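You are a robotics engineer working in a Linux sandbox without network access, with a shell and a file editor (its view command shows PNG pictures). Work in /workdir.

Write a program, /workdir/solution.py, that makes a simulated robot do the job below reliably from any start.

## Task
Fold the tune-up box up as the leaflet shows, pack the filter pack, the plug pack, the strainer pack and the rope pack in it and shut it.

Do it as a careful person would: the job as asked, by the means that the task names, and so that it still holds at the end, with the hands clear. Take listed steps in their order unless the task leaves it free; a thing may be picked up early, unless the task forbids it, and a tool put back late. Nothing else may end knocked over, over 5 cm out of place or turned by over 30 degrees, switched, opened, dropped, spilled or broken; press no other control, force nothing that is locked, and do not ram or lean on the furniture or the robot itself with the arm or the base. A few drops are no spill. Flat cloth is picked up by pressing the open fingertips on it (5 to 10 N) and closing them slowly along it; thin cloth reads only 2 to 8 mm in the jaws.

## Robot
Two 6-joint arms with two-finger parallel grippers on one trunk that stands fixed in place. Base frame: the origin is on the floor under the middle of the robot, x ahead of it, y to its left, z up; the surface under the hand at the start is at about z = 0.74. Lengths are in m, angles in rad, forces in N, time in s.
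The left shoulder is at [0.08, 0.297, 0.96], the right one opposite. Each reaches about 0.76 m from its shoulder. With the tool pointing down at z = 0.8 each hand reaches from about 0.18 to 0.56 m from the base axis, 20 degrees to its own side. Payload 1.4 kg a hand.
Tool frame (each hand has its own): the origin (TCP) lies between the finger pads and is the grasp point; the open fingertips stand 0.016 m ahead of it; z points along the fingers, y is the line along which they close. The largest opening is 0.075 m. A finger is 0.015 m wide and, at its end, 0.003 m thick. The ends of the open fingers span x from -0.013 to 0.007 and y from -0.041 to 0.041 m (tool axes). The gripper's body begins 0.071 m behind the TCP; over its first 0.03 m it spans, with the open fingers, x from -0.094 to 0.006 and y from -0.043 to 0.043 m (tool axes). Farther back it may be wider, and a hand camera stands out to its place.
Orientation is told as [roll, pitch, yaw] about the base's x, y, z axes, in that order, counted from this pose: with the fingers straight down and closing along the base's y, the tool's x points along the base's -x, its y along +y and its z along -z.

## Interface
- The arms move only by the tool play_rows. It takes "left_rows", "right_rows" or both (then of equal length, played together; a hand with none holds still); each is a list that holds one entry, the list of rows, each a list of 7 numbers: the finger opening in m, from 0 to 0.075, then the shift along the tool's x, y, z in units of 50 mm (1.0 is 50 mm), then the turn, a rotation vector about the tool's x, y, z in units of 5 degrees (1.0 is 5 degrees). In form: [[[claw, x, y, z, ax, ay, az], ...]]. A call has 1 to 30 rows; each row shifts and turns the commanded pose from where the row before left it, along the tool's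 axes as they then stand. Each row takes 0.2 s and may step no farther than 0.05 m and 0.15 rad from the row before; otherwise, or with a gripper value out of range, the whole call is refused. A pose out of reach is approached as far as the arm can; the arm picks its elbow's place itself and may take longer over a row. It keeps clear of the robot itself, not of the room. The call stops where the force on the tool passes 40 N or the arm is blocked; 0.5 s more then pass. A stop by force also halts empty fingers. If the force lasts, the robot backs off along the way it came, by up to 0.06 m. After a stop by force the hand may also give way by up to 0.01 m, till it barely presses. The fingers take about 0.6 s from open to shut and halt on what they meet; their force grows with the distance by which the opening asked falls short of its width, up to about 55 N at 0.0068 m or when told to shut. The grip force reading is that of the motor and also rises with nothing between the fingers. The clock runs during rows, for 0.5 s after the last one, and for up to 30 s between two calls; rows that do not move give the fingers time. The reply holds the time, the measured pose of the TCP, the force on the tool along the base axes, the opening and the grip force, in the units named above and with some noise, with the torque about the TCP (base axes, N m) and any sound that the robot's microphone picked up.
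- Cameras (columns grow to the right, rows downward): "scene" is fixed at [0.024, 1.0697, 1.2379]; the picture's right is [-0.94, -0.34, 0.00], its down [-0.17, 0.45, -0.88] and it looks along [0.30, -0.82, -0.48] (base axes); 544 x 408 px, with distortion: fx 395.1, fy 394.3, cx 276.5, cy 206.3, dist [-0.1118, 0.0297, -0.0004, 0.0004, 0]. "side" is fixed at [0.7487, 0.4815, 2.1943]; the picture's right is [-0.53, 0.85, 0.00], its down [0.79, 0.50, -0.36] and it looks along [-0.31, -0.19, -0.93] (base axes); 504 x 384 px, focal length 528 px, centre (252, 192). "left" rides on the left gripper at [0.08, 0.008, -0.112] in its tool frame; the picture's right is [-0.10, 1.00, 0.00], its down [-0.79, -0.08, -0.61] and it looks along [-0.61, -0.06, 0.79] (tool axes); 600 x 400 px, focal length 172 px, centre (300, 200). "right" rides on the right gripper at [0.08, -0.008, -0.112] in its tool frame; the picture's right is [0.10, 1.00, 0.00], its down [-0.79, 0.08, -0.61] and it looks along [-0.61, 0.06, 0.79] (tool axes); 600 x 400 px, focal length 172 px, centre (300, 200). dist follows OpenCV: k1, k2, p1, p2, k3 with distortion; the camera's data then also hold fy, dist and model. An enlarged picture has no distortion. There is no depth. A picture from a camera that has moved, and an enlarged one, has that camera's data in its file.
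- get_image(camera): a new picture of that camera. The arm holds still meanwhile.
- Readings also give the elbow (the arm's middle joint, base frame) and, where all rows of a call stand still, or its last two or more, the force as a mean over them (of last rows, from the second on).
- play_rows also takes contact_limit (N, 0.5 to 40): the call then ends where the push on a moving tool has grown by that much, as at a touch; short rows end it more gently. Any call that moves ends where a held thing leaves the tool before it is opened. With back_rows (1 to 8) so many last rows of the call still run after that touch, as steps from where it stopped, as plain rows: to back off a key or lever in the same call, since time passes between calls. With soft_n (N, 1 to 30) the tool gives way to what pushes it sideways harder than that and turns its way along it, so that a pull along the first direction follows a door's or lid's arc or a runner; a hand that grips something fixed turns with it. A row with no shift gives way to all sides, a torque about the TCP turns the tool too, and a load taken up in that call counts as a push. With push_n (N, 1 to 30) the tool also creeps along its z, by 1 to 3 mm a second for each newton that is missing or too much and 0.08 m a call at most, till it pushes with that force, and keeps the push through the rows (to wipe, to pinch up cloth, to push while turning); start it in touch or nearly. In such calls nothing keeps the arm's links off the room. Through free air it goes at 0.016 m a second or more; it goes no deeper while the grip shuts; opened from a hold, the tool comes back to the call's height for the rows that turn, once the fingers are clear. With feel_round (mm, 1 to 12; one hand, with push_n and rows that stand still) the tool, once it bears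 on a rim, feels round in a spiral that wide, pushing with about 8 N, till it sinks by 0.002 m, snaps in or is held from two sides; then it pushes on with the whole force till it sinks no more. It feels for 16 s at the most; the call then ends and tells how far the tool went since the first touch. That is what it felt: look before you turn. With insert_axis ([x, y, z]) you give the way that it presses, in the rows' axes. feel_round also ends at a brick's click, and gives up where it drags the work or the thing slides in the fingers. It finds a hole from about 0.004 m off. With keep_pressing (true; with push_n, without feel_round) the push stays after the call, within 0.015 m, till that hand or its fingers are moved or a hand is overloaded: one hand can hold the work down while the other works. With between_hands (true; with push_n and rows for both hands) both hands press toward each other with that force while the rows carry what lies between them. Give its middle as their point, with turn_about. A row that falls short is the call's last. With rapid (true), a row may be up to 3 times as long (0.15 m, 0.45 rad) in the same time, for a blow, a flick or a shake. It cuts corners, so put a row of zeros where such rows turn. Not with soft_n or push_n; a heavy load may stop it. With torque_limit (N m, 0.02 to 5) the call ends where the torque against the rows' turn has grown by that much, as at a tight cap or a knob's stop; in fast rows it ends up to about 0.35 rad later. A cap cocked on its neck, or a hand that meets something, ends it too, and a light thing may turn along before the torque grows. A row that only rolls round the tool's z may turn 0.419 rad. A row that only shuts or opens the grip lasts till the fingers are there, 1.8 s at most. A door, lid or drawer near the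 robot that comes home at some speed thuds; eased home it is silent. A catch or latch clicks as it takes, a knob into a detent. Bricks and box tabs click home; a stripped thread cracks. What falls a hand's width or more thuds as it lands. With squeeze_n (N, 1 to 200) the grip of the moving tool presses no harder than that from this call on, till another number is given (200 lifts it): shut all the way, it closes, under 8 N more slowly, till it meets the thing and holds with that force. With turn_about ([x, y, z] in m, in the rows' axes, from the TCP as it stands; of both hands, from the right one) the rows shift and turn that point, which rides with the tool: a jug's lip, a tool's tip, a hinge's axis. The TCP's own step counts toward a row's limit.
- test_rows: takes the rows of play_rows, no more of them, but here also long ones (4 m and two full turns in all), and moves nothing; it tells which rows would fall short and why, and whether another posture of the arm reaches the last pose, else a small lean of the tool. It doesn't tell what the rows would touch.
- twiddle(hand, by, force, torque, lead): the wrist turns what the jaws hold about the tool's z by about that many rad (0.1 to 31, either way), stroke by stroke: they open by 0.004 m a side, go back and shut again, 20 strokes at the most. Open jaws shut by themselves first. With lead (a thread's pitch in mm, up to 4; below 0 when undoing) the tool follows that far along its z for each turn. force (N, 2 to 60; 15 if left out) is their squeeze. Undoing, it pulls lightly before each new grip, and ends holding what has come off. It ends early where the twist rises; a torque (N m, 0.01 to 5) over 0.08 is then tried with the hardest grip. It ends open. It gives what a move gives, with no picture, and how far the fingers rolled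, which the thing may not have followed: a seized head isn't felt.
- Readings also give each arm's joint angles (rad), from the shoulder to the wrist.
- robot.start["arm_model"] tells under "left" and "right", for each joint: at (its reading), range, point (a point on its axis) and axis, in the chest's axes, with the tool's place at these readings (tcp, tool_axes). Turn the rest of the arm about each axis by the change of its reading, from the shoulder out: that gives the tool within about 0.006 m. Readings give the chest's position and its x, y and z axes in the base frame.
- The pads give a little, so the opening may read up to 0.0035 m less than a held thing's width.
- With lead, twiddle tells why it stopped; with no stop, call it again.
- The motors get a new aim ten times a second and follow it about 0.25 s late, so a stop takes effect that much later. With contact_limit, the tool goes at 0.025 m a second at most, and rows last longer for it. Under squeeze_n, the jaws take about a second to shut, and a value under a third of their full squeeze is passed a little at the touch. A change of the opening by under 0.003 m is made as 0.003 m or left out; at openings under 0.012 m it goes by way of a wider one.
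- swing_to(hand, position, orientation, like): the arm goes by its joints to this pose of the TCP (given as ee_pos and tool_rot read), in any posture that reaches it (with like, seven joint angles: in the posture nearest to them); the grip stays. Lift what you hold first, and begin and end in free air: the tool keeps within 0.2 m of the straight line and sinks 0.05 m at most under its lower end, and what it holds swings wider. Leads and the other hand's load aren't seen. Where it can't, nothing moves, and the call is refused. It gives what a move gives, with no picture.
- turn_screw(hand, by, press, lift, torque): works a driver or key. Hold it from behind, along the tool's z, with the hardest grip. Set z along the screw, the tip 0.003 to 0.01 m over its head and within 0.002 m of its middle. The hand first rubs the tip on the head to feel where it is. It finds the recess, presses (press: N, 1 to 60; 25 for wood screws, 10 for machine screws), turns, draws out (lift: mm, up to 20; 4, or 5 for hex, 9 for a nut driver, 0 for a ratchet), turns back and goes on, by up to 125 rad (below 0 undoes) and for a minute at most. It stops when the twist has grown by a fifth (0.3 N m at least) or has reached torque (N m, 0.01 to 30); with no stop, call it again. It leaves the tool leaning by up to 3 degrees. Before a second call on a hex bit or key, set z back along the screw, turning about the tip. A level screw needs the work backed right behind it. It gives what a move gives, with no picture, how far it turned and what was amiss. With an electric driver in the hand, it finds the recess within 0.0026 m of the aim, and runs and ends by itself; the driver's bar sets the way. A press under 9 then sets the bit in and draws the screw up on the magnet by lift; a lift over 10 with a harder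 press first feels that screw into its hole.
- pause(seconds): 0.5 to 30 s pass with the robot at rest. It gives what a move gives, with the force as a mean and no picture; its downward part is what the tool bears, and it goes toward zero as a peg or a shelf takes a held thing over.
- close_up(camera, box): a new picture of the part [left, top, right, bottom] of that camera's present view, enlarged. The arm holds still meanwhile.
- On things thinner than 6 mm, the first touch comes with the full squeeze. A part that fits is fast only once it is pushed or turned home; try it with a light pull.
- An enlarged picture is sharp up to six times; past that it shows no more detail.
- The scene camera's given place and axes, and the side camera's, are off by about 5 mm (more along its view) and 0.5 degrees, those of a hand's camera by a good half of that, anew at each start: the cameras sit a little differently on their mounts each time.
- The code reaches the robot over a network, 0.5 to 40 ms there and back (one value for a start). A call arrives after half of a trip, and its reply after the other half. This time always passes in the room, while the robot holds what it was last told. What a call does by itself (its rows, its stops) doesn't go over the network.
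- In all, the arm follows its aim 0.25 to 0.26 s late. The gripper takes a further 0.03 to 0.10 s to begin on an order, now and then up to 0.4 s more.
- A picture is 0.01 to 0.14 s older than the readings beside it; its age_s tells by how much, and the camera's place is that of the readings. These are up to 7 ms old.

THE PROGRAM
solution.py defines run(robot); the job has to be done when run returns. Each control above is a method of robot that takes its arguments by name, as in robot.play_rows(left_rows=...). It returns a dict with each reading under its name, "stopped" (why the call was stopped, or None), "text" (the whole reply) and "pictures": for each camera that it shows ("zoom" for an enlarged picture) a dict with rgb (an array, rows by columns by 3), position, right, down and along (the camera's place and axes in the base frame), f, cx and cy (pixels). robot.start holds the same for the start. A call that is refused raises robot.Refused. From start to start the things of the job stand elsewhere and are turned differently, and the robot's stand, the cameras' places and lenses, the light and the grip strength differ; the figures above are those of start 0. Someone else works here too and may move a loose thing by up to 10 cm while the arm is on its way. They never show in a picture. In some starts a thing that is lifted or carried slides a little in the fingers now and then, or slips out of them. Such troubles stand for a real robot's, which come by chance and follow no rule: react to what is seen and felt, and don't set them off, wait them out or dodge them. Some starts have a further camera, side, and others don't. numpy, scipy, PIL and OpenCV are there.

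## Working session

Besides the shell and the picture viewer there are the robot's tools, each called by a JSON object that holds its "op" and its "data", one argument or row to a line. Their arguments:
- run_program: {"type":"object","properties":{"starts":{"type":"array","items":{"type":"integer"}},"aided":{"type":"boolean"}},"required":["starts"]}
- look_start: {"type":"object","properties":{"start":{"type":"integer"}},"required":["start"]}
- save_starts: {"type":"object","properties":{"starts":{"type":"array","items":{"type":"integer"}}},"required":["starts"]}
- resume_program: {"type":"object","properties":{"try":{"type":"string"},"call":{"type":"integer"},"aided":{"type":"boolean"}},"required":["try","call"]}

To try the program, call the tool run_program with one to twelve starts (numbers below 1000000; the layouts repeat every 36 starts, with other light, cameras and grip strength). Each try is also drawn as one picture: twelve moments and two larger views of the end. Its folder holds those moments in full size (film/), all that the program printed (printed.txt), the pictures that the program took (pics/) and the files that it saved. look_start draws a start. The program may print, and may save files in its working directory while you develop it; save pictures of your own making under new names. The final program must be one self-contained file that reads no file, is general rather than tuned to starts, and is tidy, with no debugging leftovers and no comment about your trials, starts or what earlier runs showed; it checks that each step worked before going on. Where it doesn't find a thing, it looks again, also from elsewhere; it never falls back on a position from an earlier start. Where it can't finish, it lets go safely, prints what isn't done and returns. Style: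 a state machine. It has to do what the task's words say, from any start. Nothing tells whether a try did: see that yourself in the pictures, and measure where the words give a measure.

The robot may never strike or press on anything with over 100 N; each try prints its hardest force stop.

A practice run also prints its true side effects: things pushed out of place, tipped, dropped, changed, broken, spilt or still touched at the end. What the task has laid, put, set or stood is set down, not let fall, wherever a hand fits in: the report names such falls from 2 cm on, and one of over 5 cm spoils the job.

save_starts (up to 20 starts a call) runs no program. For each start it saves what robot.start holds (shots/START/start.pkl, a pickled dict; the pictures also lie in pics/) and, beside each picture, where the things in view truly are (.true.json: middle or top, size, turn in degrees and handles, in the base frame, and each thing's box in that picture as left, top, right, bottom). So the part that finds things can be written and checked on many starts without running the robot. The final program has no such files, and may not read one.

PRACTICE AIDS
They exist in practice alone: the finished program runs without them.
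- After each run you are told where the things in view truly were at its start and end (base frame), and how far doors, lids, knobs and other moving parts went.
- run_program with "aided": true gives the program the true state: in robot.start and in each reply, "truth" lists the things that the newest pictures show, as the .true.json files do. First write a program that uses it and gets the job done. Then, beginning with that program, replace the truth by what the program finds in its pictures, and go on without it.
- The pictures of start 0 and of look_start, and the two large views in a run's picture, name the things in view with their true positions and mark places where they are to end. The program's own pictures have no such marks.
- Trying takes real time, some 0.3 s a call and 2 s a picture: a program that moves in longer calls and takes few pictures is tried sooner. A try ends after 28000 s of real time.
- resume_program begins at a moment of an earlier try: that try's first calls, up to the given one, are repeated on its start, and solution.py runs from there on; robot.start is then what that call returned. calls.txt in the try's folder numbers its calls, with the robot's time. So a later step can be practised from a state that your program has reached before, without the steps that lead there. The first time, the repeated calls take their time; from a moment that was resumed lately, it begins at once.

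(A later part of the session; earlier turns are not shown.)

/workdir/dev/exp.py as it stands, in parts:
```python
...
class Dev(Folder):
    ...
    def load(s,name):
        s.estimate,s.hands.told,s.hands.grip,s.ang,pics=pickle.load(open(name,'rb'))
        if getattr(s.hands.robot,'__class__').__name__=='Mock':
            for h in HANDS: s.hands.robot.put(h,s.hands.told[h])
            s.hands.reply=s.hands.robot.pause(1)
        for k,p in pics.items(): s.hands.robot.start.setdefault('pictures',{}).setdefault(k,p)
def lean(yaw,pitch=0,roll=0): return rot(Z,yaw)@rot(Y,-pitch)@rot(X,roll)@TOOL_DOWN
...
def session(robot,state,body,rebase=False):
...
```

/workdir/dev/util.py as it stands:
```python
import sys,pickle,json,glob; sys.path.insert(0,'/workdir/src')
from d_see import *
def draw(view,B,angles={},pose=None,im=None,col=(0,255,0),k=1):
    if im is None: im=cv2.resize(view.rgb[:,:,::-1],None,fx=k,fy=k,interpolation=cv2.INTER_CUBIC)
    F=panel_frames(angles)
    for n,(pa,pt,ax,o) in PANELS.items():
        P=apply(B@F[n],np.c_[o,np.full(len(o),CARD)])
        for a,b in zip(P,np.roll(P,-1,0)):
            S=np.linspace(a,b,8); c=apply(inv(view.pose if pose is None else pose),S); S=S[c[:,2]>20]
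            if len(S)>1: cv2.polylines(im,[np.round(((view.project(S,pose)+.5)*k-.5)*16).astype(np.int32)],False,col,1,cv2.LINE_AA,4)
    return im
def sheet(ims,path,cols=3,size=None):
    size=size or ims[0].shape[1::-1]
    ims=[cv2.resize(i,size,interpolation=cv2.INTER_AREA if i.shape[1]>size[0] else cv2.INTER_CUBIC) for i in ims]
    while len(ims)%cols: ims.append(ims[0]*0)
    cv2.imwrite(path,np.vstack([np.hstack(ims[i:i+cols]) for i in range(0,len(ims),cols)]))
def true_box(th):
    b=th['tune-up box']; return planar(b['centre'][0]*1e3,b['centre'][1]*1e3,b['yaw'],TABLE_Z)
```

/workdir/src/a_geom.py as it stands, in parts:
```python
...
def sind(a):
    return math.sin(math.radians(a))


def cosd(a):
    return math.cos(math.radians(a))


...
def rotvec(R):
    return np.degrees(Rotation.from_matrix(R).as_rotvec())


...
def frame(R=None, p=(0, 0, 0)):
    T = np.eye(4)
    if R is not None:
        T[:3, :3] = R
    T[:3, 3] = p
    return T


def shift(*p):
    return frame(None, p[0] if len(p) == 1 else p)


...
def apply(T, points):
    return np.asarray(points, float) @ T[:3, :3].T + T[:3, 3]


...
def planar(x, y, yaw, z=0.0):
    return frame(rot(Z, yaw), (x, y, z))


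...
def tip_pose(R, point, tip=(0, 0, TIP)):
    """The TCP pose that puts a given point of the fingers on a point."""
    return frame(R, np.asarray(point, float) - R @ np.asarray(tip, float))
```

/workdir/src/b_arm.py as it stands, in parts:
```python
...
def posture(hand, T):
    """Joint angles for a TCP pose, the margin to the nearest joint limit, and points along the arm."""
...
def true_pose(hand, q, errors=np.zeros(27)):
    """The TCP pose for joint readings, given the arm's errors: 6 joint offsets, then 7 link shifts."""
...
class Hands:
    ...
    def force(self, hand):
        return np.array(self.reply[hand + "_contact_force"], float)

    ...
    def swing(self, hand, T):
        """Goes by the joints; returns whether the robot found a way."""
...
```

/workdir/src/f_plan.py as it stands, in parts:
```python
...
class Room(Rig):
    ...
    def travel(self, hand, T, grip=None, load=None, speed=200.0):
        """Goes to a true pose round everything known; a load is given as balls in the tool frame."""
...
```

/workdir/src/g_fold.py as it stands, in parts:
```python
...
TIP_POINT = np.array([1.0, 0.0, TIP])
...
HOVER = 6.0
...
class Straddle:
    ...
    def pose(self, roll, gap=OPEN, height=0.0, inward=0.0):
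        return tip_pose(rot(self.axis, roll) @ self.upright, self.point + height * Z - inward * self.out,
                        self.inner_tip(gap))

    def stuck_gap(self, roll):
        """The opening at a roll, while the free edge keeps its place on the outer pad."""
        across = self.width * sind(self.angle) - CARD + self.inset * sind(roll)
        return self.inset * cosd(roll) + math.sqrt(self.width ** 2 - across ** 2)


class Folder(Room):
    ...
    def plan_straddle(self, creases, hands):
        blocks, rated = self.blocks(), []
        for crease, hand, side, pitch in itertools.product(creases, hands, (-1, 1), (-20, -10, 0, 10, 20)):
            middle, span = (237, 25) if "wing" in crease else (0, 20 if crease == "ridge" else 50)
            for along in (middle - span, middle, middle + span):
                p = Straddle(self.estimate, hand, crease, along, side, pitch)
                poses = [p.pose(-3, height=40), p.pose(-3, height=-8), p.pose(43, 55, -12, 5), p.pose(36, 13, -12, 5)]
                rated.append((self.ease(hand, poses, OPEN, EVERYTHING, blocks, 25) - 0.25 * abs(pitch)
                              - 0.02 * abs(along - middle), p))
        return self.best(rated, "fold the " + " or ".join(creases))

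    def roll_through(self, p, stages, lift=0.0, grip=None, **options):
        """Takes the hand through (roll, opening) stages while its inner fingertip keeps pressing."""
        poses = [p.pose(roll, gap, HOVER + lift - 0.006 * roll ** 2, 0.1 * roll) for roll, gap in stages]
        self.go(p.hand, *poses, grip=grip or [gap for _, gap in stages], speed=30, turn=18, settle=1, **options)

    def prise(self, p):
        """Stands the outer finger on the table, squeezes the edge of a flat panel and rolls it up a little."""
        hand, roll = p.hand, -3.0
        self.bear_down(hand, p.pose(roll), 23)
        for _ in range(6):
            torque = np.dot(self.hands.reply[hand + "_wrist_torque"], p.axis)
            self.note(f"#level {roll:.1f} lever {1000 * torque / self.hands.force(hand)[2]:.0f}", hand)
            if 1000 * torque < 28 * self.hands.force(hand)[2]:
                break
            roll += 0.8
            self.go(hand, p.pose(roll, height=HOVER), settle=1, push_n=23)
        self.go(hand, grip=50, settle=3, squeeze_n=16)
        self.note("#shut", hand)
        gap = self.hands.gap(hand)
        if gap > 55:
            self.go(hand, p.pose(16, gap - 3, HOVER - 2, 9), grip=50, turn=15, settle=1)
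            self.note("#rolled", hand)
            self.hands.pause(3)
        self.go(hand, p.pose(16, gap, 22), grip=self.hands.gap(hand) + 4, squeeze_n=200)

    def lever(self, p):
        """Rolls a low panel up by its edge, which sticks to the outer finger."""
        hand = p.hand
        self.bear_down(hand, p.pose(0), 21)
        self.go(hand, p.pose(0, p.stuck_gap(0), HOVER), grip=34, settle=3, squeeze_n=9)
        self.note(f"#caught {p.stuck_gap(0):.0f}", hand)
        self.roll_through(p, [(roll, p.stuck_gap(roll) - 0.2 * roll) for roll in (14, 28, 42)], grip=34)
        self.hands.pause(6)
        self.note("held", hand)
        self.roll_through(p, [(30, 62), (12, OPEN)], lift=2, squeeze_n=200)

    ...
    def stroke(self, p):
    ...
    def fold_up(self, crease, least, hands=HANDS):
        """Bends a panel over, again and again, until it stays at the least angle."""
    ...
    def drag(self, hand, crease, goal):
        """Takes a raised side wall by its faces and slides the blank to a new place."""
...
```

{"op": "resume_program", "data": {
  "try": "038_start21",
  "call": 472,
  "aided": true
}}

```text
start 21: the program ran to its end; ended at 942 s after 53 calls; force stops 0; side effects: none; picture: runs/039_start21/film.png
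truly, at the start (base frame, m): tune-up box middle [0.462, 0.039, 0.741], turned -1.0 degrees; filter pack middle [0.372, -0.276, 0.753], turned 173.0 degrees; tune-up box inside top [0.462, 0.041, 0.743], turned -1.0 degrees; plug pack middle [0.489, -0.223, 0.752], turned 16.0 degrees; strainer pack middle [0.621, -0.353, 0.754], turned 8.0 degrees; rope pack middle [0.631, -0.236, 0.752], turned -141.0 degrees; tune-up box left side middle [0.339, 0.042, 0.741], turned to 0.0 degrees (shut 90.0, open 0.0); tune-up box left front ear middle [0.337, -0.071, 0.741], turned to -0.0 degrees (shut 90.0, open 0.0); tune-up box left back ear middle [0.341, 0.154, 0.741], turned to 0.0 degrees (shut 90.0, open 0.0); tune-up box front wall middle [0.46, -0.074, 0.741], turned to -0.0 degrees (shut 90.0, open 0.0); tune-up box back wall middle [0.464, 0.153, 0.741], turned to -0.0 degrees (shut 90.0, open 0.0); tune-up box wall top middle [0.459, -0.104, 0.741], turned to -0.0 degrees (shut 90.0, open 0.0); tune-up box left lid wing middle [0.354, 0.266, 0.741], turned to 0.0 degrees (shut 90.0, open 0.0); tune-up box inner wall middle [0.459, -0.133, 0.741], turned to -0.0 degrees (shut 90.0, open 0.0); tune-up box lid middle [0.466, 0.261, 0.741], turned to 0.0 degrees (shut 90.0, open 0.0); tune-up box right side middle [0.585, 0.037, 0.741], turned to 0.0 degrees (shut 90.0, open 0.0)
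truly, at the end (base frame, m): tune-up box middle [0.397, 0.031, 0.742], turned -7.0 degrees; filter pack middle [0.372, -0.276, 0.753], turned 173.0 degrees; tune-up box inside top [0.397, 0.032, 0.743], turned -7.0 degrees; plug pack middle [0.489, -0.223, 0.752], turned 16.0 degrees; strainer pack middle [0.621, -0.353, 0.754], turned 8.0 degrees; rope pack middle [0.631, -0.236, 0.752], turned -141.0 degrees; tune-up box left lid wing middle [0.331, 0.266, 0.762], turned to 81.0 degrees (shut 90.0, open 0.0); tune-up box lid middle [0.425, 0.25, 0.741], turned to 0.0 degrees (shut 90.0, open 0.0); tune-up box left back ear middle [0.311, 0.155, 0.768], turned to -1.0 degrees (shut 90.0, open 0.0); tune-up box lid flap middle [0.436, 0.331, 0.764], turned to 89.7 degrees (shut 90.0, open 0.0); tune-up box back wall middle [0.412, 0.143, 0.742], turned to -0.0 degrees (shut 90.0, open 0.0); tune-up box right lid wing middle [0.538, 0.239, 0.742], turned to 0.1 degrees (shut 90.0, open 0.0); tune-up box left side middle [0.297, 0.044, 0.768], turned to 80.2 degrees (shut 90.0, open 0.0); tune-up box right back ear middle [0.513, 0.129, 0.767], turned to 0.0 degrees (shut 90.0, open 0.0); tune-up box right side middle [0.499, 0.018, 0.768], turned to 77.5 degrees (shut 90.0, open 0.0); tune-up box inner wall middle [0.375, -0.14, 0.742], turned to -0.0 degrees (shut 90.0, open 0.0)
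truly, parts that move: tune-up box left side turns from 90 (shut) to 0 (open) degrees: 0 at the start, 0 to 89.6 on the way, 80.2 at the end; tune-up box left front ear turns from 90 (shut) to 0 (open) degrees: -0 at the start, -1.1 to -0 on the way, -1.1 at the end; tune-up box left back ear turns from 90 (shut) to 0 (open) degrees: 0 at the start, -1.1 to 0 on the way, -1 at the end; tune-up box front wall turns from 90 (shut) to 0 (open) degrees: -0 at the start, -0 to 0.1 on the way, 0.1 at the end; tune-up box back wall turns from 90 (shut) to 0 (open) degrees: -0 at the start, -0.2 to 0.1 on the way, -0 at the end; tune-up box wall top turns from 90 (shut) to 0 (open) degrees: -0 at the start, -0 to -0 on the way, 0 at the end; tune-up box left lid wing turns from 90 (shut) to 0 (open) degrees: 0 at the start, -0.1 to 136.1 on the way, 81 at the end; tune-up box inner wall turns from 90 (shut) to 0 (open) degrees: -0 at the start, -0 to -0 on the way, -0 at the end
best fold the near wing: 10.1
829s held T=90 nS=80 nW=56 fS=78 box=392,29,-4 | l -91,240,20 F=-1,-3,9 g=39.9/9N
833s after T=90 nS=80 nW=29 fS=78 box=392,29,-4
849s held T=90 nS=80 nW=69 fS=78 box=399,27,-6 | l -88,238,20 F=-0,-2,10 g=37.4/6N
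853s after T=90 nS=80 nW=35 fS=78 box=400,27,-6
868s held T=90 nS=80 nW=116 fS=78 box=398,28,-6 | l -77,239,15 F=3,-2,14 g=33.9/0N
872s after T=90 nS=80 nW=67 fS=78 box=396,30,-6
892s held T=90 nS=80 nW=131 fS=78 box=396,31,-6 | l -74,239,11 F=-2,-1,6 g=14.3/2N
896s after T=90 nS=80 nW=78 fS=78 box=397,31,-6
915s held T=90 nS=80 nW=136 fS=78 box=395,32,-6 | l -74,239,11 F=-2,-1,6 g=14.3/2N
919s after T=90 nS=80 nW=81 fS=78 box=396,31,-6
938s held T=90 nS=80 nW=130 fS=78 box=396,31,-7 | l -73,239,9 F=-2,-0,5 g=13.3/3N
942s after T=90 nS=80 nW=81 fS=78 box=397,31,-7
TROUBLE the near wing does not stay up
```

```bash
cd /workdir; python3 - <<'E'
s=open('src/g_fold.py').read()
s=s.replace('''poses = [p.pose(roll, gap, HOVER + lift - 0.006 * roll ** 2, 0.1 * roll) for roll, gap in stages]''','''poses = [p.pressing(roll, gap, lift) for roll, gap in stages]''')
s=s.replace('''    def stuck_gap(self''','''    def pressing(self, roll, gap, lift=0.0):
        """The aim that keeps the push upright, although the leaning wrist gives way to it."""
        give = 0.6 * roll
        return self.pose(roll, gap, HOVER + lift - give * sind(roll), give * cosd(roll))

    def stuck_gap(self''')
s=s.replace("p.pose(16, gap - 3, HOVER - 2, 9), grip=50","p.pressing(17, gap - 3), grip=50")
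s=s.replace("[(roll, p.stuck_gap(roll) - 0.2 * roll) for roll in (14, 28, 42)]","[(roll, p.stuck_gap(roll) - 2) for roll in (14, 28, 40)]")
s=s.replace("p.pose(43, 55, -12, 5), p.pose(36, 13, -12, 5)]","p.pressing(40, 55, -12), p.pressing(35, 13, -12)]")
open('src/g_fold.py','w').write(s)
E
cp runs/039_start21/a.pkl dev/a39.pkl; tail -1 runs/039_start21/calls.txt
cat > solution.py <<'E'
import sys; sys.path.insert(0,'/workdir/dev')
from exp import *
def run(robot): session(robot,'dev/a39.pkl',go)
def go(R,E,H):
    R.drag('left','near side',planar(385,30,0,740))
    R.verbose=True
    p=R.plan_straddle(['near wing'],['left']); R.stroke(p)
    R.fold_up('far wing',90,['left'])
E
python3 dev/mock.py | tail -2
```

```text
525 941.9 s play_rows
TROUBLE the far wing does not stay up
calls 48
```

{"op": "resume_program", "data": {
  "try": "039_start21",
  "call": 525,
  "aided": true
}}

```text
start 21: the program ran to its end; ended at 1093 s after 71 calls; force stops 5, the hardest at 52 N; side effects: none; picture: runs/040_start21/film.png
truly, at the start (base frame, m): tune-up box middle [0.462, 0.039, 0.741], turned -1.0 degrees; filter pack middle [0.372, -0.276, 0.753], turned 173.0 degrees; tune-up box inside top [0.462, 0.041, 0.743], turned -1.0 degrees; plug pack middle [0.489, -0.223, 0.752], turned 16.0 degrees; strainer pack middle [0.621, -0.353, 0.754], turned 8.0 degrees; rope pack middle [0.631, -0.236, 0.752], turned -141.0 degrees; tune-up box left side middle [0.339, 0.042, 0.741], turned to 0.0 degrees (shut 90.0, open 0.0); tune-up box left front ear middle [0.337, -0.071, 0.741], turned to -0.0 degrees (shut 90.0, open 0.0); tune-up box left back ear middle [0.341, 0.154, 0.741], turned to 0.0 degrees (shut 90.0, open 0.0); tune-up box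 front wall middle [0.46, -0.074, 0.741], turned to -0.0 degrees (shut 90.0, open 0.0); tune-up box back wall middle [0.464, 0.153, 0.741], turned to -0.0 degrees (shut 90.0, open 0.0); tune-up box wall top middle [0.459, -0.104, 0.741], turned to -0.0 degrees (shut 90.0, open 0.0); tune-up box left lid wing middle [0.354, 0.266, 0.741], turned to 0.0 degrees (shut 90.0, open 0.0); tune-up box inner wall middle [0.459, -0.133, 0.741], turned to -0.0 degrees (shut 90.0, open 0.0); tune-up box lid middle [0.466, 0.261, 0.741], turned to 0.0 degrees (shut 90.0, open 0.0); tune-up box right side middle [0.585, 0.037, 0.741], turned to 0.0 degrees (shut 90.0, open 0.0)
truly, at the end (base frame, m): tune-up box middle [0.354, 0.009, 0.742], turned 17.0 degrees; filter pack middle [0.372, -0.276, 0.753], turned 173.0 degrees; tune-up box inside top [0.353, 0.011, 0.743], turned 17.0 degrees; plug pack middle [0.489, -0.223, 0.752], turned 16.0 degrees; strainer pack middle [0.621, -0.353, 0.754], turned 8.0 degrees; rope pack middle [0.631, -0.236, 0.752], turned -141.0 degrees; tune-up box right lid wing middle [0.394, 0.256, 0.753], turned to 33.4 degrees (shut 90.0, open 0.0); tune-up box lid flap middle [0.267, 0.299, 0.764], turned to 89.6 degrees (shut 90.0, open 0.0); tune-up box right back ear middle [0.419, 0.147, 0.767], turned to 0.0 degrees (shut 90.0, open 0.0); tune-up box lid middle [0.29, 0.221, 0.741], turned to -0.0 degrees (shut 90.0, open 0.0); tune-up box back wall middle [0.321, 0.118, 0.742], turned to -0.0 degrees (shut 90.0, open 0.0); tune-up box left lid wing middle [0.202, 0.199, 0.762], turned to 92.8 degrees (shut 90.0, open 0.0); tune-up box right side middle [0.452, 0.039, 0.768], turned to 77.3 degrees (shut 90.0, open 0.0); tune-up box left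 back ear middle [0.224, 0.088, 0.768], turned to -1.0 degrees (shut 90.0, open 0.0); tune-up box left front ear middle [0.289, -0.127, 0.768], turned to -1.0 degrees (shut 90.0, open 0.0); tune-up box inner wall middle [0.403, -0.156, 0.742], turned to -0.0 degrees (shut 90.0, open 0.0)
truly, parts that move: tune-up box left side turns from 90 (shut) to 0 (open) degrees: 0 at the start, 0 to 89.4 on the way, 80.5 at the end; tune-up box left front ear turns from 90 (shut) to 0 (open) degrees: -0 at the start, -1.1 to -0 on the way, -1 at the end; tune-up box left back ear turns from 90 (shut) to 0 (open) degrees: 0 at the start, -1.1 to 0 on the way, -1 at the end; tune-up box front wall turns from 90 (shut) to 0 (open) degrees: -0 at the start, -0 to -0 on the way, 0 at the end; tune-up box back wall turns from 90 (shut) to 0 (open) degrees: -0 at the start, -0.1 to 0.2 on the way, -0 at the end; tune-up box wall top turns from 90 (shut) to 0 (open) degrees: -0 at the start, -0 to -0 on the way, 0 at the end; tune-up box left lid wing turns from 90 (shut) to 0 (open) degrees: 0 at the start, 0 to 155.7 on the way, 92.8 at the end; tune-up box inner wall turns from 90 (shut) to 0 (open) degrees: -0 at the start, -0 to -0 on the way, -0 at the end
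T=90 nS=81 nW=93 fS=77 box=387,32,-1 | l 103,264,-3 F=-4,-2,22 g=74.5/0N
988s #level -2.2 lever -45 T=90 nS=81 nW=93 fS=77 box=387,32,-1 | l 103,264,-3 F=2,-5,24 g=74.9/0N
994s #shut T=90 nS=81 nW=93 fS=77 box=388,32,-1 | l 101,264,-3 F=2,-4,23 g=68.3/14N
996s #rolled T=90 nS=81 nW=93 fS=77 fW=34 box=388,32,-1 | l 92,264,5 F=-8,-4,31 g=65.1/12N
1002s after T=90 nS=81 nW=93 fS=77 fW=14 box=388,32,-1
1006s #pressed T=90 nS=81 nW=93 fS=77 fW=14 box=388,32,-1 | l 103,263,-1 F=1,-4,23 g=74.9/0N
1008s #caught 69 T=90 nS=81 nW=93 fS=77 fW=14 box=388,32,-1 | l 99,263,-1 F=1,-5,22 g=67.5/10N
   !! stopped in row 8 (left hand): the force on the tool passed its limit at 44 N (the readings
1016s held T=90 nS=81 nW=93 fS=77 fW=23 box=388,32,-1 | l 95,264,14 F=-6,-1,14 g=58.4/0N
1020s after T=90 nW=93 fS=77 fW=23 box=384,31,1
1024s #pressed T=90 nS=81 nW=93 fS=77 fW=23 box=384,31,1 | l 102,263,-0 F=-0,-4,21 g=74.9/0N
1026s #caught 69 T=90 nS=81 nW=93 fS=77 fW=23 box=384,31,1 | l 99,263,-1 F=-1,-3,22 g=67.2/12N
   !! stopped in row 8 (left hand): the force on the tool passed its limit at 47 N (the readings
1034s held T=90 nS=81 nW=93 fS=77 fW=29 box=382,31,2 | l 95,265,13 F=-5,-4,16 g=59.5/0N
1038s after T=90 nW=93 fS=77 fW=29 box=379,28,3
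1043s #pressed T=90 nW=93 fS=77 fW=29 box=379,28,3 | l 100,264,-1 F=-0,-2,23 g=72.4/0N
1044s #caught 69 T=90 nS=81 nW=93 fS=77 fW=29 box=379,28,3 | l 97,264,-0 F=1,-4,22 g=64.8/7N
   !! stopped in row 8 (left hand): the force on the tool passed its limit at 47 N (the readings
1053s held T=90 nS=80 nW=93 fS=77 fW=48 box=378,29,4 | l 91,266,13 F=-5,-1,15 g=55.3/2N
1057s after T=90 nW=93 fS=77 fW=32 box=371,23,7
1061s #pressed T=90 nW=93 fS=77 fW=32 box=371,23,7 | l 100,263,0 F=-0,-2,22 g=74.9/0N
1063s #caught 69 T=90 nW=93 fS=77 fW=32 box=371,23,7 | l 96,263,0 F=-0,-3,20 g=64.4/9N
   !! stopped in row 8 (left hand): the force on the tool passed its limit at 48 N (the readings
1071s held T=90 nW=93 fS=77 fW=33 box=369,24,9 | l 91,266,13 F=-5,-2,15 g=56.7/0N
1075s after T=90 nW=93 fS=77 fW=31 box=363,16,12
1080s #pressed T=90 nW=93 fS=77 fW=31 box=363,16,12 | l 100,262,1 F=0,-3,21 g=72.4/0N
1081s #caught 69 T=90 nW=93 fS=77 fW=32 box=363,16,12 | l 96,263,1 F=-2,-3,22 g=61.9/12N
   !! stopped in row 8 (left hand): the force on the tool passed its limit at 52 N (the readings
1089s held T=90 nW=93 fS=77 fW=41 box=359,16,14 | l 90,265,13 F=-4,-0,14 g=50.8/0N
1093s after T=90 nW=93 fS=77 fW=33 box=354,9,17
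TROUBLE the far wing does not stay up
```

```bash
cd /workdir; head -12 runs/040_start21/printed.txt | sed 's/nS=[78][0-9] //; s/fS=[78][0-9] //; s/T=[89][0-9] //' | cut -c1-160
```

```text
best take hold of the blank: 15.0
949s gripped box=395,32,-7 | l -99,-39,27 F=1,-3,1 g=2.4/27N
951s dragged box=387,31,-1 | l -104,-53,27 F=-1,3,1 g=2.4/27N
953s after box=387,31,-1
best fold the near wing: 11.3
962s #pressed nW=81 box=387,31,-1 | l -93,237,3 F=-5,-4,20 g=74.2/0N
966s #peak nW=150 box=387,32,-1 | l -63,237,9 F=-0,-0,5 g=16.4/2N
976s held nW=156 box=387,32,-1 | l -62,238,8 F=-2,-1,6 g=13.3/1N
980s after nW=93 box=387,32,-1
best fold the far wing: 24.5
987s #pressed nW=93 box=387,32,-1 | l 103,264,-3 F=-4,-2,22 g=74.5/0N
987s #level -3.0 lever 31 nW=93 box=387,32,-1 | l 103,264,-3 F=-4,-2,22 g=74.5/0N
```

```bash
cd /workdir; cp runs/040_start21/a.pkl dev/a40.pkl; tail -1 runs/040_start21/calls.txt
cat > solution.py <<'E'
import sys; sys.path.insert(0,'/workdir/dev')
from exp import *
def run(robot): session(robot,'dev/a40.pkl',go)
def go(R,E,H):
    data=[]; h='left'; B=E.box()
    def rec(tag):
        r=H.reply; data.append((tag,H.told[h].copy(),H.pose(h),r['left_joint angles'],r['left_contact_force'],r['left_wrist_torque'],r['stopped']))
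    for Rr,uv in ((lean(-60,0,0),(0,0)),(lean(-40,25,0),(20,0)),(lean(0,0,25),(0,220))):
        T=tip_pose(Rr,apply(B,(*uv,CARD)),TIP_POINT)
        R.travel(h,shift(0,0,75)@T,grip=0); R.swing(h,shift(0,0,70)@T); rec('free')
        R.go(h,shift(0,0,8)@T,settle=2); rec('free')
        d=0
        for k in range(5):
            R.go(h,shift(0,0,-d)@T,settle=3); rec('press')
            if H.force(h)[2]>17: break
            d+=2.5
        for off in ((8,0,0),(-8,0,0),(0,8,0),(0,-8,0)):
            R.go(h,shift(*off)@shift(0,0,-d)@T,settle=3); rec('side')
        R.go(h,shift(0,0,-d)@T@frame(rot(Z,4)),settle=3); rec('twist')
        R.go(h,shift(0,0,75)@T,settle=2); rec('free')
    pickle.dump(data,open('k.pkl','wb'))
E
python3 dev/mock.py | tail -2
```

```text
596 1093.2 s play_rows
calls 27
```

{"op": "resume_program", "data": {
  "try": "040_start21",
  "call": 596,
  "aided": true
}}

```text
start 21: the program ran to its end; ended at 1148 s after 39 calls; force stops 5, the hardest at 52 N; side effects: none; picture: runs/041_start21/film.png
truly, at the start (base frame, m): tune-up box middle [0.462, 0.039, 0.741], turned -1.0 degrees; filter pack middle [0.372, -0.276, 0.753], turned 173.0 degrees; tune-up box inside top [0.462, 0.041, 0.743], turned -1.0 degrees; plug pack middle [0.489, -0.223, 0.752], turned 16.0 degrees; strainer pack middle [0.621, -0.353, 0.754], turned 8.0 degrees; rope pack middle [0.631, -0.236, 0.752], turned -141.0 degrees; tune-up box left side middle [0.339, 0.042, 0.741], turned to 0.0 degrees (shut 90.0, open 0.0); tune-up box left front ear middle [0.337, -0.071, 0.741], turned to -0.0 degrees (shut 90.0, open 0.0); tune-up box left back ear middle [0.341, 0.154, 0.741], turned to 0.0 degrees (shut 90.0, open 0.0); tune-up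 box front wall middle [0.46, -0.074, 0.741], turned to -0.0 degrees (shut 90.0, open 0.0); tune-up box back wall middle [0.464, 0.153, 0.741], turned to -0.0 degrees (shut 90.0, open 0.0); tune-up box wall top middle [0.459, -0.104, 0.741], turned to -0.0 degrees (shut 90.0, open 0.0); tune-up box left lid wing middle [0.354, 0.266, 0.741], turned to 0.0 degrees (shut 90.0, open 0.0); tune-up box inner wall middle [0.459, -0.133, 0.741], turned to -0.0 degrees (shut 90.0, open 0.0); tune-up box lid middle [0.466, 0.261, 0.741], turned to 0.0 degrees (shut 90.0, open 0.0); tune-up box right side middle [0.585, 0.037, 0.741], turned to 0.0 degrees (shut 90.0, open 0.0)
truly, at the end (base frame, m): tune-up box middle [0.354, 0.016, 0.742], turned 17.0 degrees; filter pack middle [0.372, -0.276, 0.753], turned 173.0 degrees; tune-up box inside top [0.353, 0.018, 0.743], turned 17.0 degrees; plug pack middle [0.489, -0.223, 0.752], turned 16.0 degrees; strainer pack middle [0.621, -0.353, 0.754], turned 8.0 degrees; rope pack middle [0.631, -0.236, 0.752], turned -141.0 degrees; tune-up box lid middle [0.29, 0.228, 0.741], turned to 0.0 degrees (shut 90.0, open 0.0); tune-up box left lid wing middle [0.202, 0.205, 0.762], turned to 92.8 degrees (shut 90.0, open 0.0); tune-up box lid flap middle [0.267, 0.306, 0.764], turned to 89.6 degrees (shut 90.0, open 0.0); tune-up box back wall middle [0.321, 0.125, 0.742], turned to -0.0 degrees (shut 90.0, open 0.0); tune-up box right lid wing middle [0.394, 0.263, 0.753], turned to 33.4 degrees (shut 90.0, open 0.0); tune-up box left back ear middle [0.224, 0.095, 0.768], turned to -1.0 degrees (shut 90.0, open 0.0); tune-up box right back ear middle [0.419, 0.154, 0.767], turned to 0.0 degrees (shut 90.0, open 0.0); tune-up box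 left side middle [0.257, -0.013, 0.768], turned to 80.4 degrees (shut 90.0, open 0.0); tune-up box right side middle [0.452, 0.046, 0.768], turned to 77.3 degrees (shut 90.0, open 0.0); tune-up box left front ear middle [0.289, -0.121, 0.768], turned to -1.0 degrees (shut 90.0, open 0.0)
truly, parts that move: tune-up box left side turns from 90 (shut) to 0 (open) degrees: 0 at the start, 0 to 89.4 on the way, 80.4 at the end; tune-up box left front ear turns from 90 (shut) to 0 (open) degrees: -0 at the start, -1.1 to -0 on the way, -1 at the end; tune-up box left back ear turns from 90 (shut) to 0 (open) degrees: 0 at the start, -1 to 0 on the way, -1 at the end; tune-up box front wall turns from 90 (shut) to 0 (open) degrees: -0 at the start, -0 to -0 on the way, 0 at the end; tune-up box back wall turns from 90 (shut) to 0 (open) degrees: -0 at the start, -0.1 to 0.2 on the way, -0 at the end; tune-up box wall top turns from 90 (shut) to 0 (open) degrees: -0 at the start, -0 to -0 on the way, 0 at the end; tune-up box left lid wing turns from 90 (shut) to 0 (open) degrees: 0 at the start, 0 to 155.7 on the way, 92.8 at the end; tune-up box inner wall turns from 90 (shut) to 0 (open) degrees: -0 at the start, -0 to -0 on the way, -0 at the end
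```

```bash
cd /workdir; cat > dev/stiff.py <<'E'
import sys,pickle; sys.path.insert(0,'/workdir/src')
from b_arm import *
np.set_printoptions(precision=2,suppress=True,linewidth=200)
D=pickle.load(open(sys.argv[1],'rb'))
def jac(h,q):
    T=true_pose(h,q); J=[]
    for e in np.eye(6):
        U=true_pose(h,q+e*.01); J.append(np.r_[(U[:3,3]-T[:3,3])/1000,np.radians(rotvec(U[:3,:3]@T[:3,:3].T))]/np.radians(.01))
    return np.array(J).T
A=[];Bv=[]
for tag,told,pose,qr,F,M,st in D:
    q=posture('left',pose)[0]; qc=posture('left',told)[0]
    tau=jac('left',q).T@np.r_[F,M]
    if st: continue
    A.append(q-qc);Bv.append(tau)
    if tag!='side': print(tag,(q-qc),tau,np.array(F))
A=np.array(A);Bv=np.array(Bv)
for i in range(6):
    k,c=np.polyfit(A[:,i],Bv[:,i],1); print(i,'Nm/deg',round(k,3),'Nm/rad',round(k*57.3),round(c,2),'res',np.std(Bv[:,i]-k*A[:,i]-c).round(3),'range',np.ptp(A[:,i]).round(2))
E
python3 dev/stiff.py runs/041_start21/k.pkl
```

```text
free [ 0.06  0.05 -0.1   0.13 -0.07 -0.03] [ 0.34  0.48  1.67  1.42 -0.12  0.13] [-4.6  3.5  0.7]
free [ 0.03 -0.08 -0.11  0.24  0.05  0.12] [ 0.54 -0.55 -0.23  0.1  -0.19  0.05] [-1.  -0.8  1.5]
press [ 0.06 -0.14 -0.27  0.58  0.01  0.03] [-0.1  -1.91 -0.99  0.09  0.11 -0.  ] [ 0.4 -0.1  4.7]
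press [ 0.09 -0.4  -0.3   0.88  0.01  0.05] [-0.01 -2.66 -1.32  0.16  0.05  0.01] [ 0.1 -0.1  6.6]
press [ 0.1  -0.67 -0.29  1.18  0.08  0.07] [-0.29 -4.24 -2.67 -0.27  0.2  -0.05] [ 2.2 -1.3  9.5]
press [ 0.1  -0.73 -0.7   1.89  0.01  0.06] [ 0.15 -4.84 -2.21  0.5   0.    0.02] [-0.5  0.  12.4]
press [ 0.11 -1.02 -0.65  2.13  0.01  0.07] [ 0.32 -7.21 -3.84  0.24 -0.02  0.01] [ 0.6 -1.7 17.5]
twist [ 0.1  -1.04 -0.62  2.05  0.34  1.09] [ 0.36 -7.61 -4.43 -0.12 -0.04  0.12] [ 1.3 -3.  17.8]
free [ 0.19  0.2   0.09 -0.15  0.17 -0.13] [-0.13  0.38  0.15 -0.11  0.04 -0.  ] [ 0.3  0.1 -1.1]
free [-0.01  0.   -0.1   0.36 -0.02  0.29] [-0.17 -0.27  0.2   0.25  0.09 -0.03] [-0.8  1.3  1.1]
free [-0.02 -0.13 -0.05  0.33  0.02  0.33] [ 0.01 -0.52 -0.13  0.07 -0.03  0.02] [-0.5  0.4  1.7]
press [-0.11 -0.4  -0.28  1.   -0.04  0.25] [ 0.13 -2.94 -0.42  0.49 -0.06 -0.  ] [-3.7  3.1  9.8]
press [-0.09 -0.7  -0.28  1.3   0.03  0.28] [-0.06 -4.24 -0.63  0.68  0.07 -0.03] [-4.9  4.8 14.1]
press [-0.03 -0.96 -0.41  1.82  0.1   0.34] [ 0.16 -6.65 -1.69  0.58 -0.05  0.01] [-6.3  5.4 20.9]
twist [ 0.07 -0.91 -0.5   1.82  0.32  0.75] [ 0.02 -7.12 -3.05 -0.17  0.03  0.02] [-3.3  3.  20.5]
free [-0.1  -0.07  0.15  0.09 -0.03 -0.31] [ 0.39  0.59  0.53  0.18 -0.12  0.01] [-0.9 -0.4 -1.4]
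free [ 0.12 -0.09  0.05  0.06  0.11 -0.13] [-0.22  0.21  1.12  0.82  0.04 -0.13] [-2.6  2.1  1. ]
free [ 0.04 -0.02  0.06 -0.01 -0.02  0.06] [ 0.14 -0.2   0.1   0.21  0.   -0.05] [-0.7 -0.1  1.3]
press [-0.02 -0.25 -0.03  0.49 -0.01  0.  ] [ 0.18 -0.78  0.15  0.61  0.05 -0.08] [-1.5 -0.1  4.5]
press [ 0.11 -0.35 -0.36  1.2   0.1   0.18] [ 0.15 -1.79 -0.4   0.8   0.16 -0.1 ] [-1.  -0.4  8.5]
press [ 0.07 -0.6  -0.45  1.61  0.11  0.02] [ 0.62 -4.32 -3.26  0.09  0.25 -0.09] [ 3.5 -4.2 14.9]
press [ 0.15 -0.76 -0.58  2.2   0.27  0.02] [ 0.76 -5.12 -3.16  0.62  0.28 -0.12] [ 2.1 -4.3 19.1]
twist [ 0.21 -0.35 -0.54  2.56  2.03 -0.12] [ 0.73 -3.42 -2.07  0.45  0.29 -0.09] [ 1.1 -3.5 12.8]
free [ 0.05  0.1   0.21 -0.15  0.35 -0.14] [ 0.17  0.03  0.05  0.04 -0.09  0.02] [-0.4 -0.6  0. ]
0 Nm/deg 3.198 Nm/rad 183 0.07 res 0.358 range 0.46
1 Nm/deg 6.872 Nm/rad 394 -0.04 res 0.569 range 1.37
2 Nm/deg 5.213 Nm/rad 299 0.19 res 0.896 range 1.01
3 Nm/deg 0.194 Nm/rad 11 0.13 res 0.399 range 3.44
4 Nm/deg 0.279 Nm/rad 16 -0.02 res 0.118 range 3.81
5 Nm/deg 0.151 Nm/rad 9 -0.03 res 0.06 range 2.02
```

```bash
cd /workdir; ls; wc -l src/*.py dev/*.py; cat solution.py
```

```text
dev
pics
runs
shots
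solution.py
src
start0
view
  106 src/a_geom.py
  224 src/b_arm.py
   89 src/c_box.py
  247 src/d_see.py
   77 src/e_rig.py
  142 src/f_plan.py
  299 src/g_fold.py
   29 dev/calfit.py
   18 dev/calfit2.py
   27 dev/calfit3.py
   31 dev/clear_fit.py
   20 dev/clear_fit2.py
   16 dev/clear_fit3.py
  113 dev/exp.py
   28 dev/feas.py
   55 dev/fit0.py
   17 dev/geo.py
   10 dev/kin_test.py
   36 dev/mock.py
   11 dev/mont.py
  206 dev/old_g_fold.py
   14 dev/rect.py
   13 dev/rect2.py
   19 dev/stiff.py
   10 dev/summ.py
   12 dev/t1.py
   18 dev/util.py
 1887 total
import sys; sys.path.insert(0,'/workdir/dev')
from exp import *
def run(robot): session(robot,'dev/a40.pkl',go)
def go(R,E,H):
    data=[]; h='left'; B=E.box()
    def rec(tag):
        r=H.reply; data.append((tag,H.told[h].copy(),H.pose(h),r['left_joint angles'],r['left_contact_force'],r['left_wrist_torque'],r['stopped']))
    for Rr,uv in ((lean(-60,0,0),(0,0)),(lean(-40,25,0),(20,0)),(lean(0,0,25),(0,220))):
        T=tip_pose(Rr,apply(B,(*uv,CARD)),TIP_POINT)
        R.travel(h,shift(0,0,75)@T,grip=0); R.swing(h,shift(0,0,70)@T); rec('free')
        R.go(h,shift(0,0,8)@T,settle=2); rec('free')
        d=0
        for k in range(5):
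            R.go(h,shift(0,0,-d)@T,settle=3); rec('press')
            if H.force(h)[2]>17: break
            d+=2.5
        for off in ((8,0,0),(-8,0,0),(0,8,0),(0,-8,0)):
            R.go(h,shift(*off)@shift(0,0,-d)@T,settle=3); rec('side')
        R.go(h,shift(0,0,-d)@T@frame(rot(Z,4)),settle=3); rec('twist')
        R.go(h,shift(0,0,75)@T,settle=2); rec('free')
    pickle.dump(data,open('k.pkl','wb'))
```

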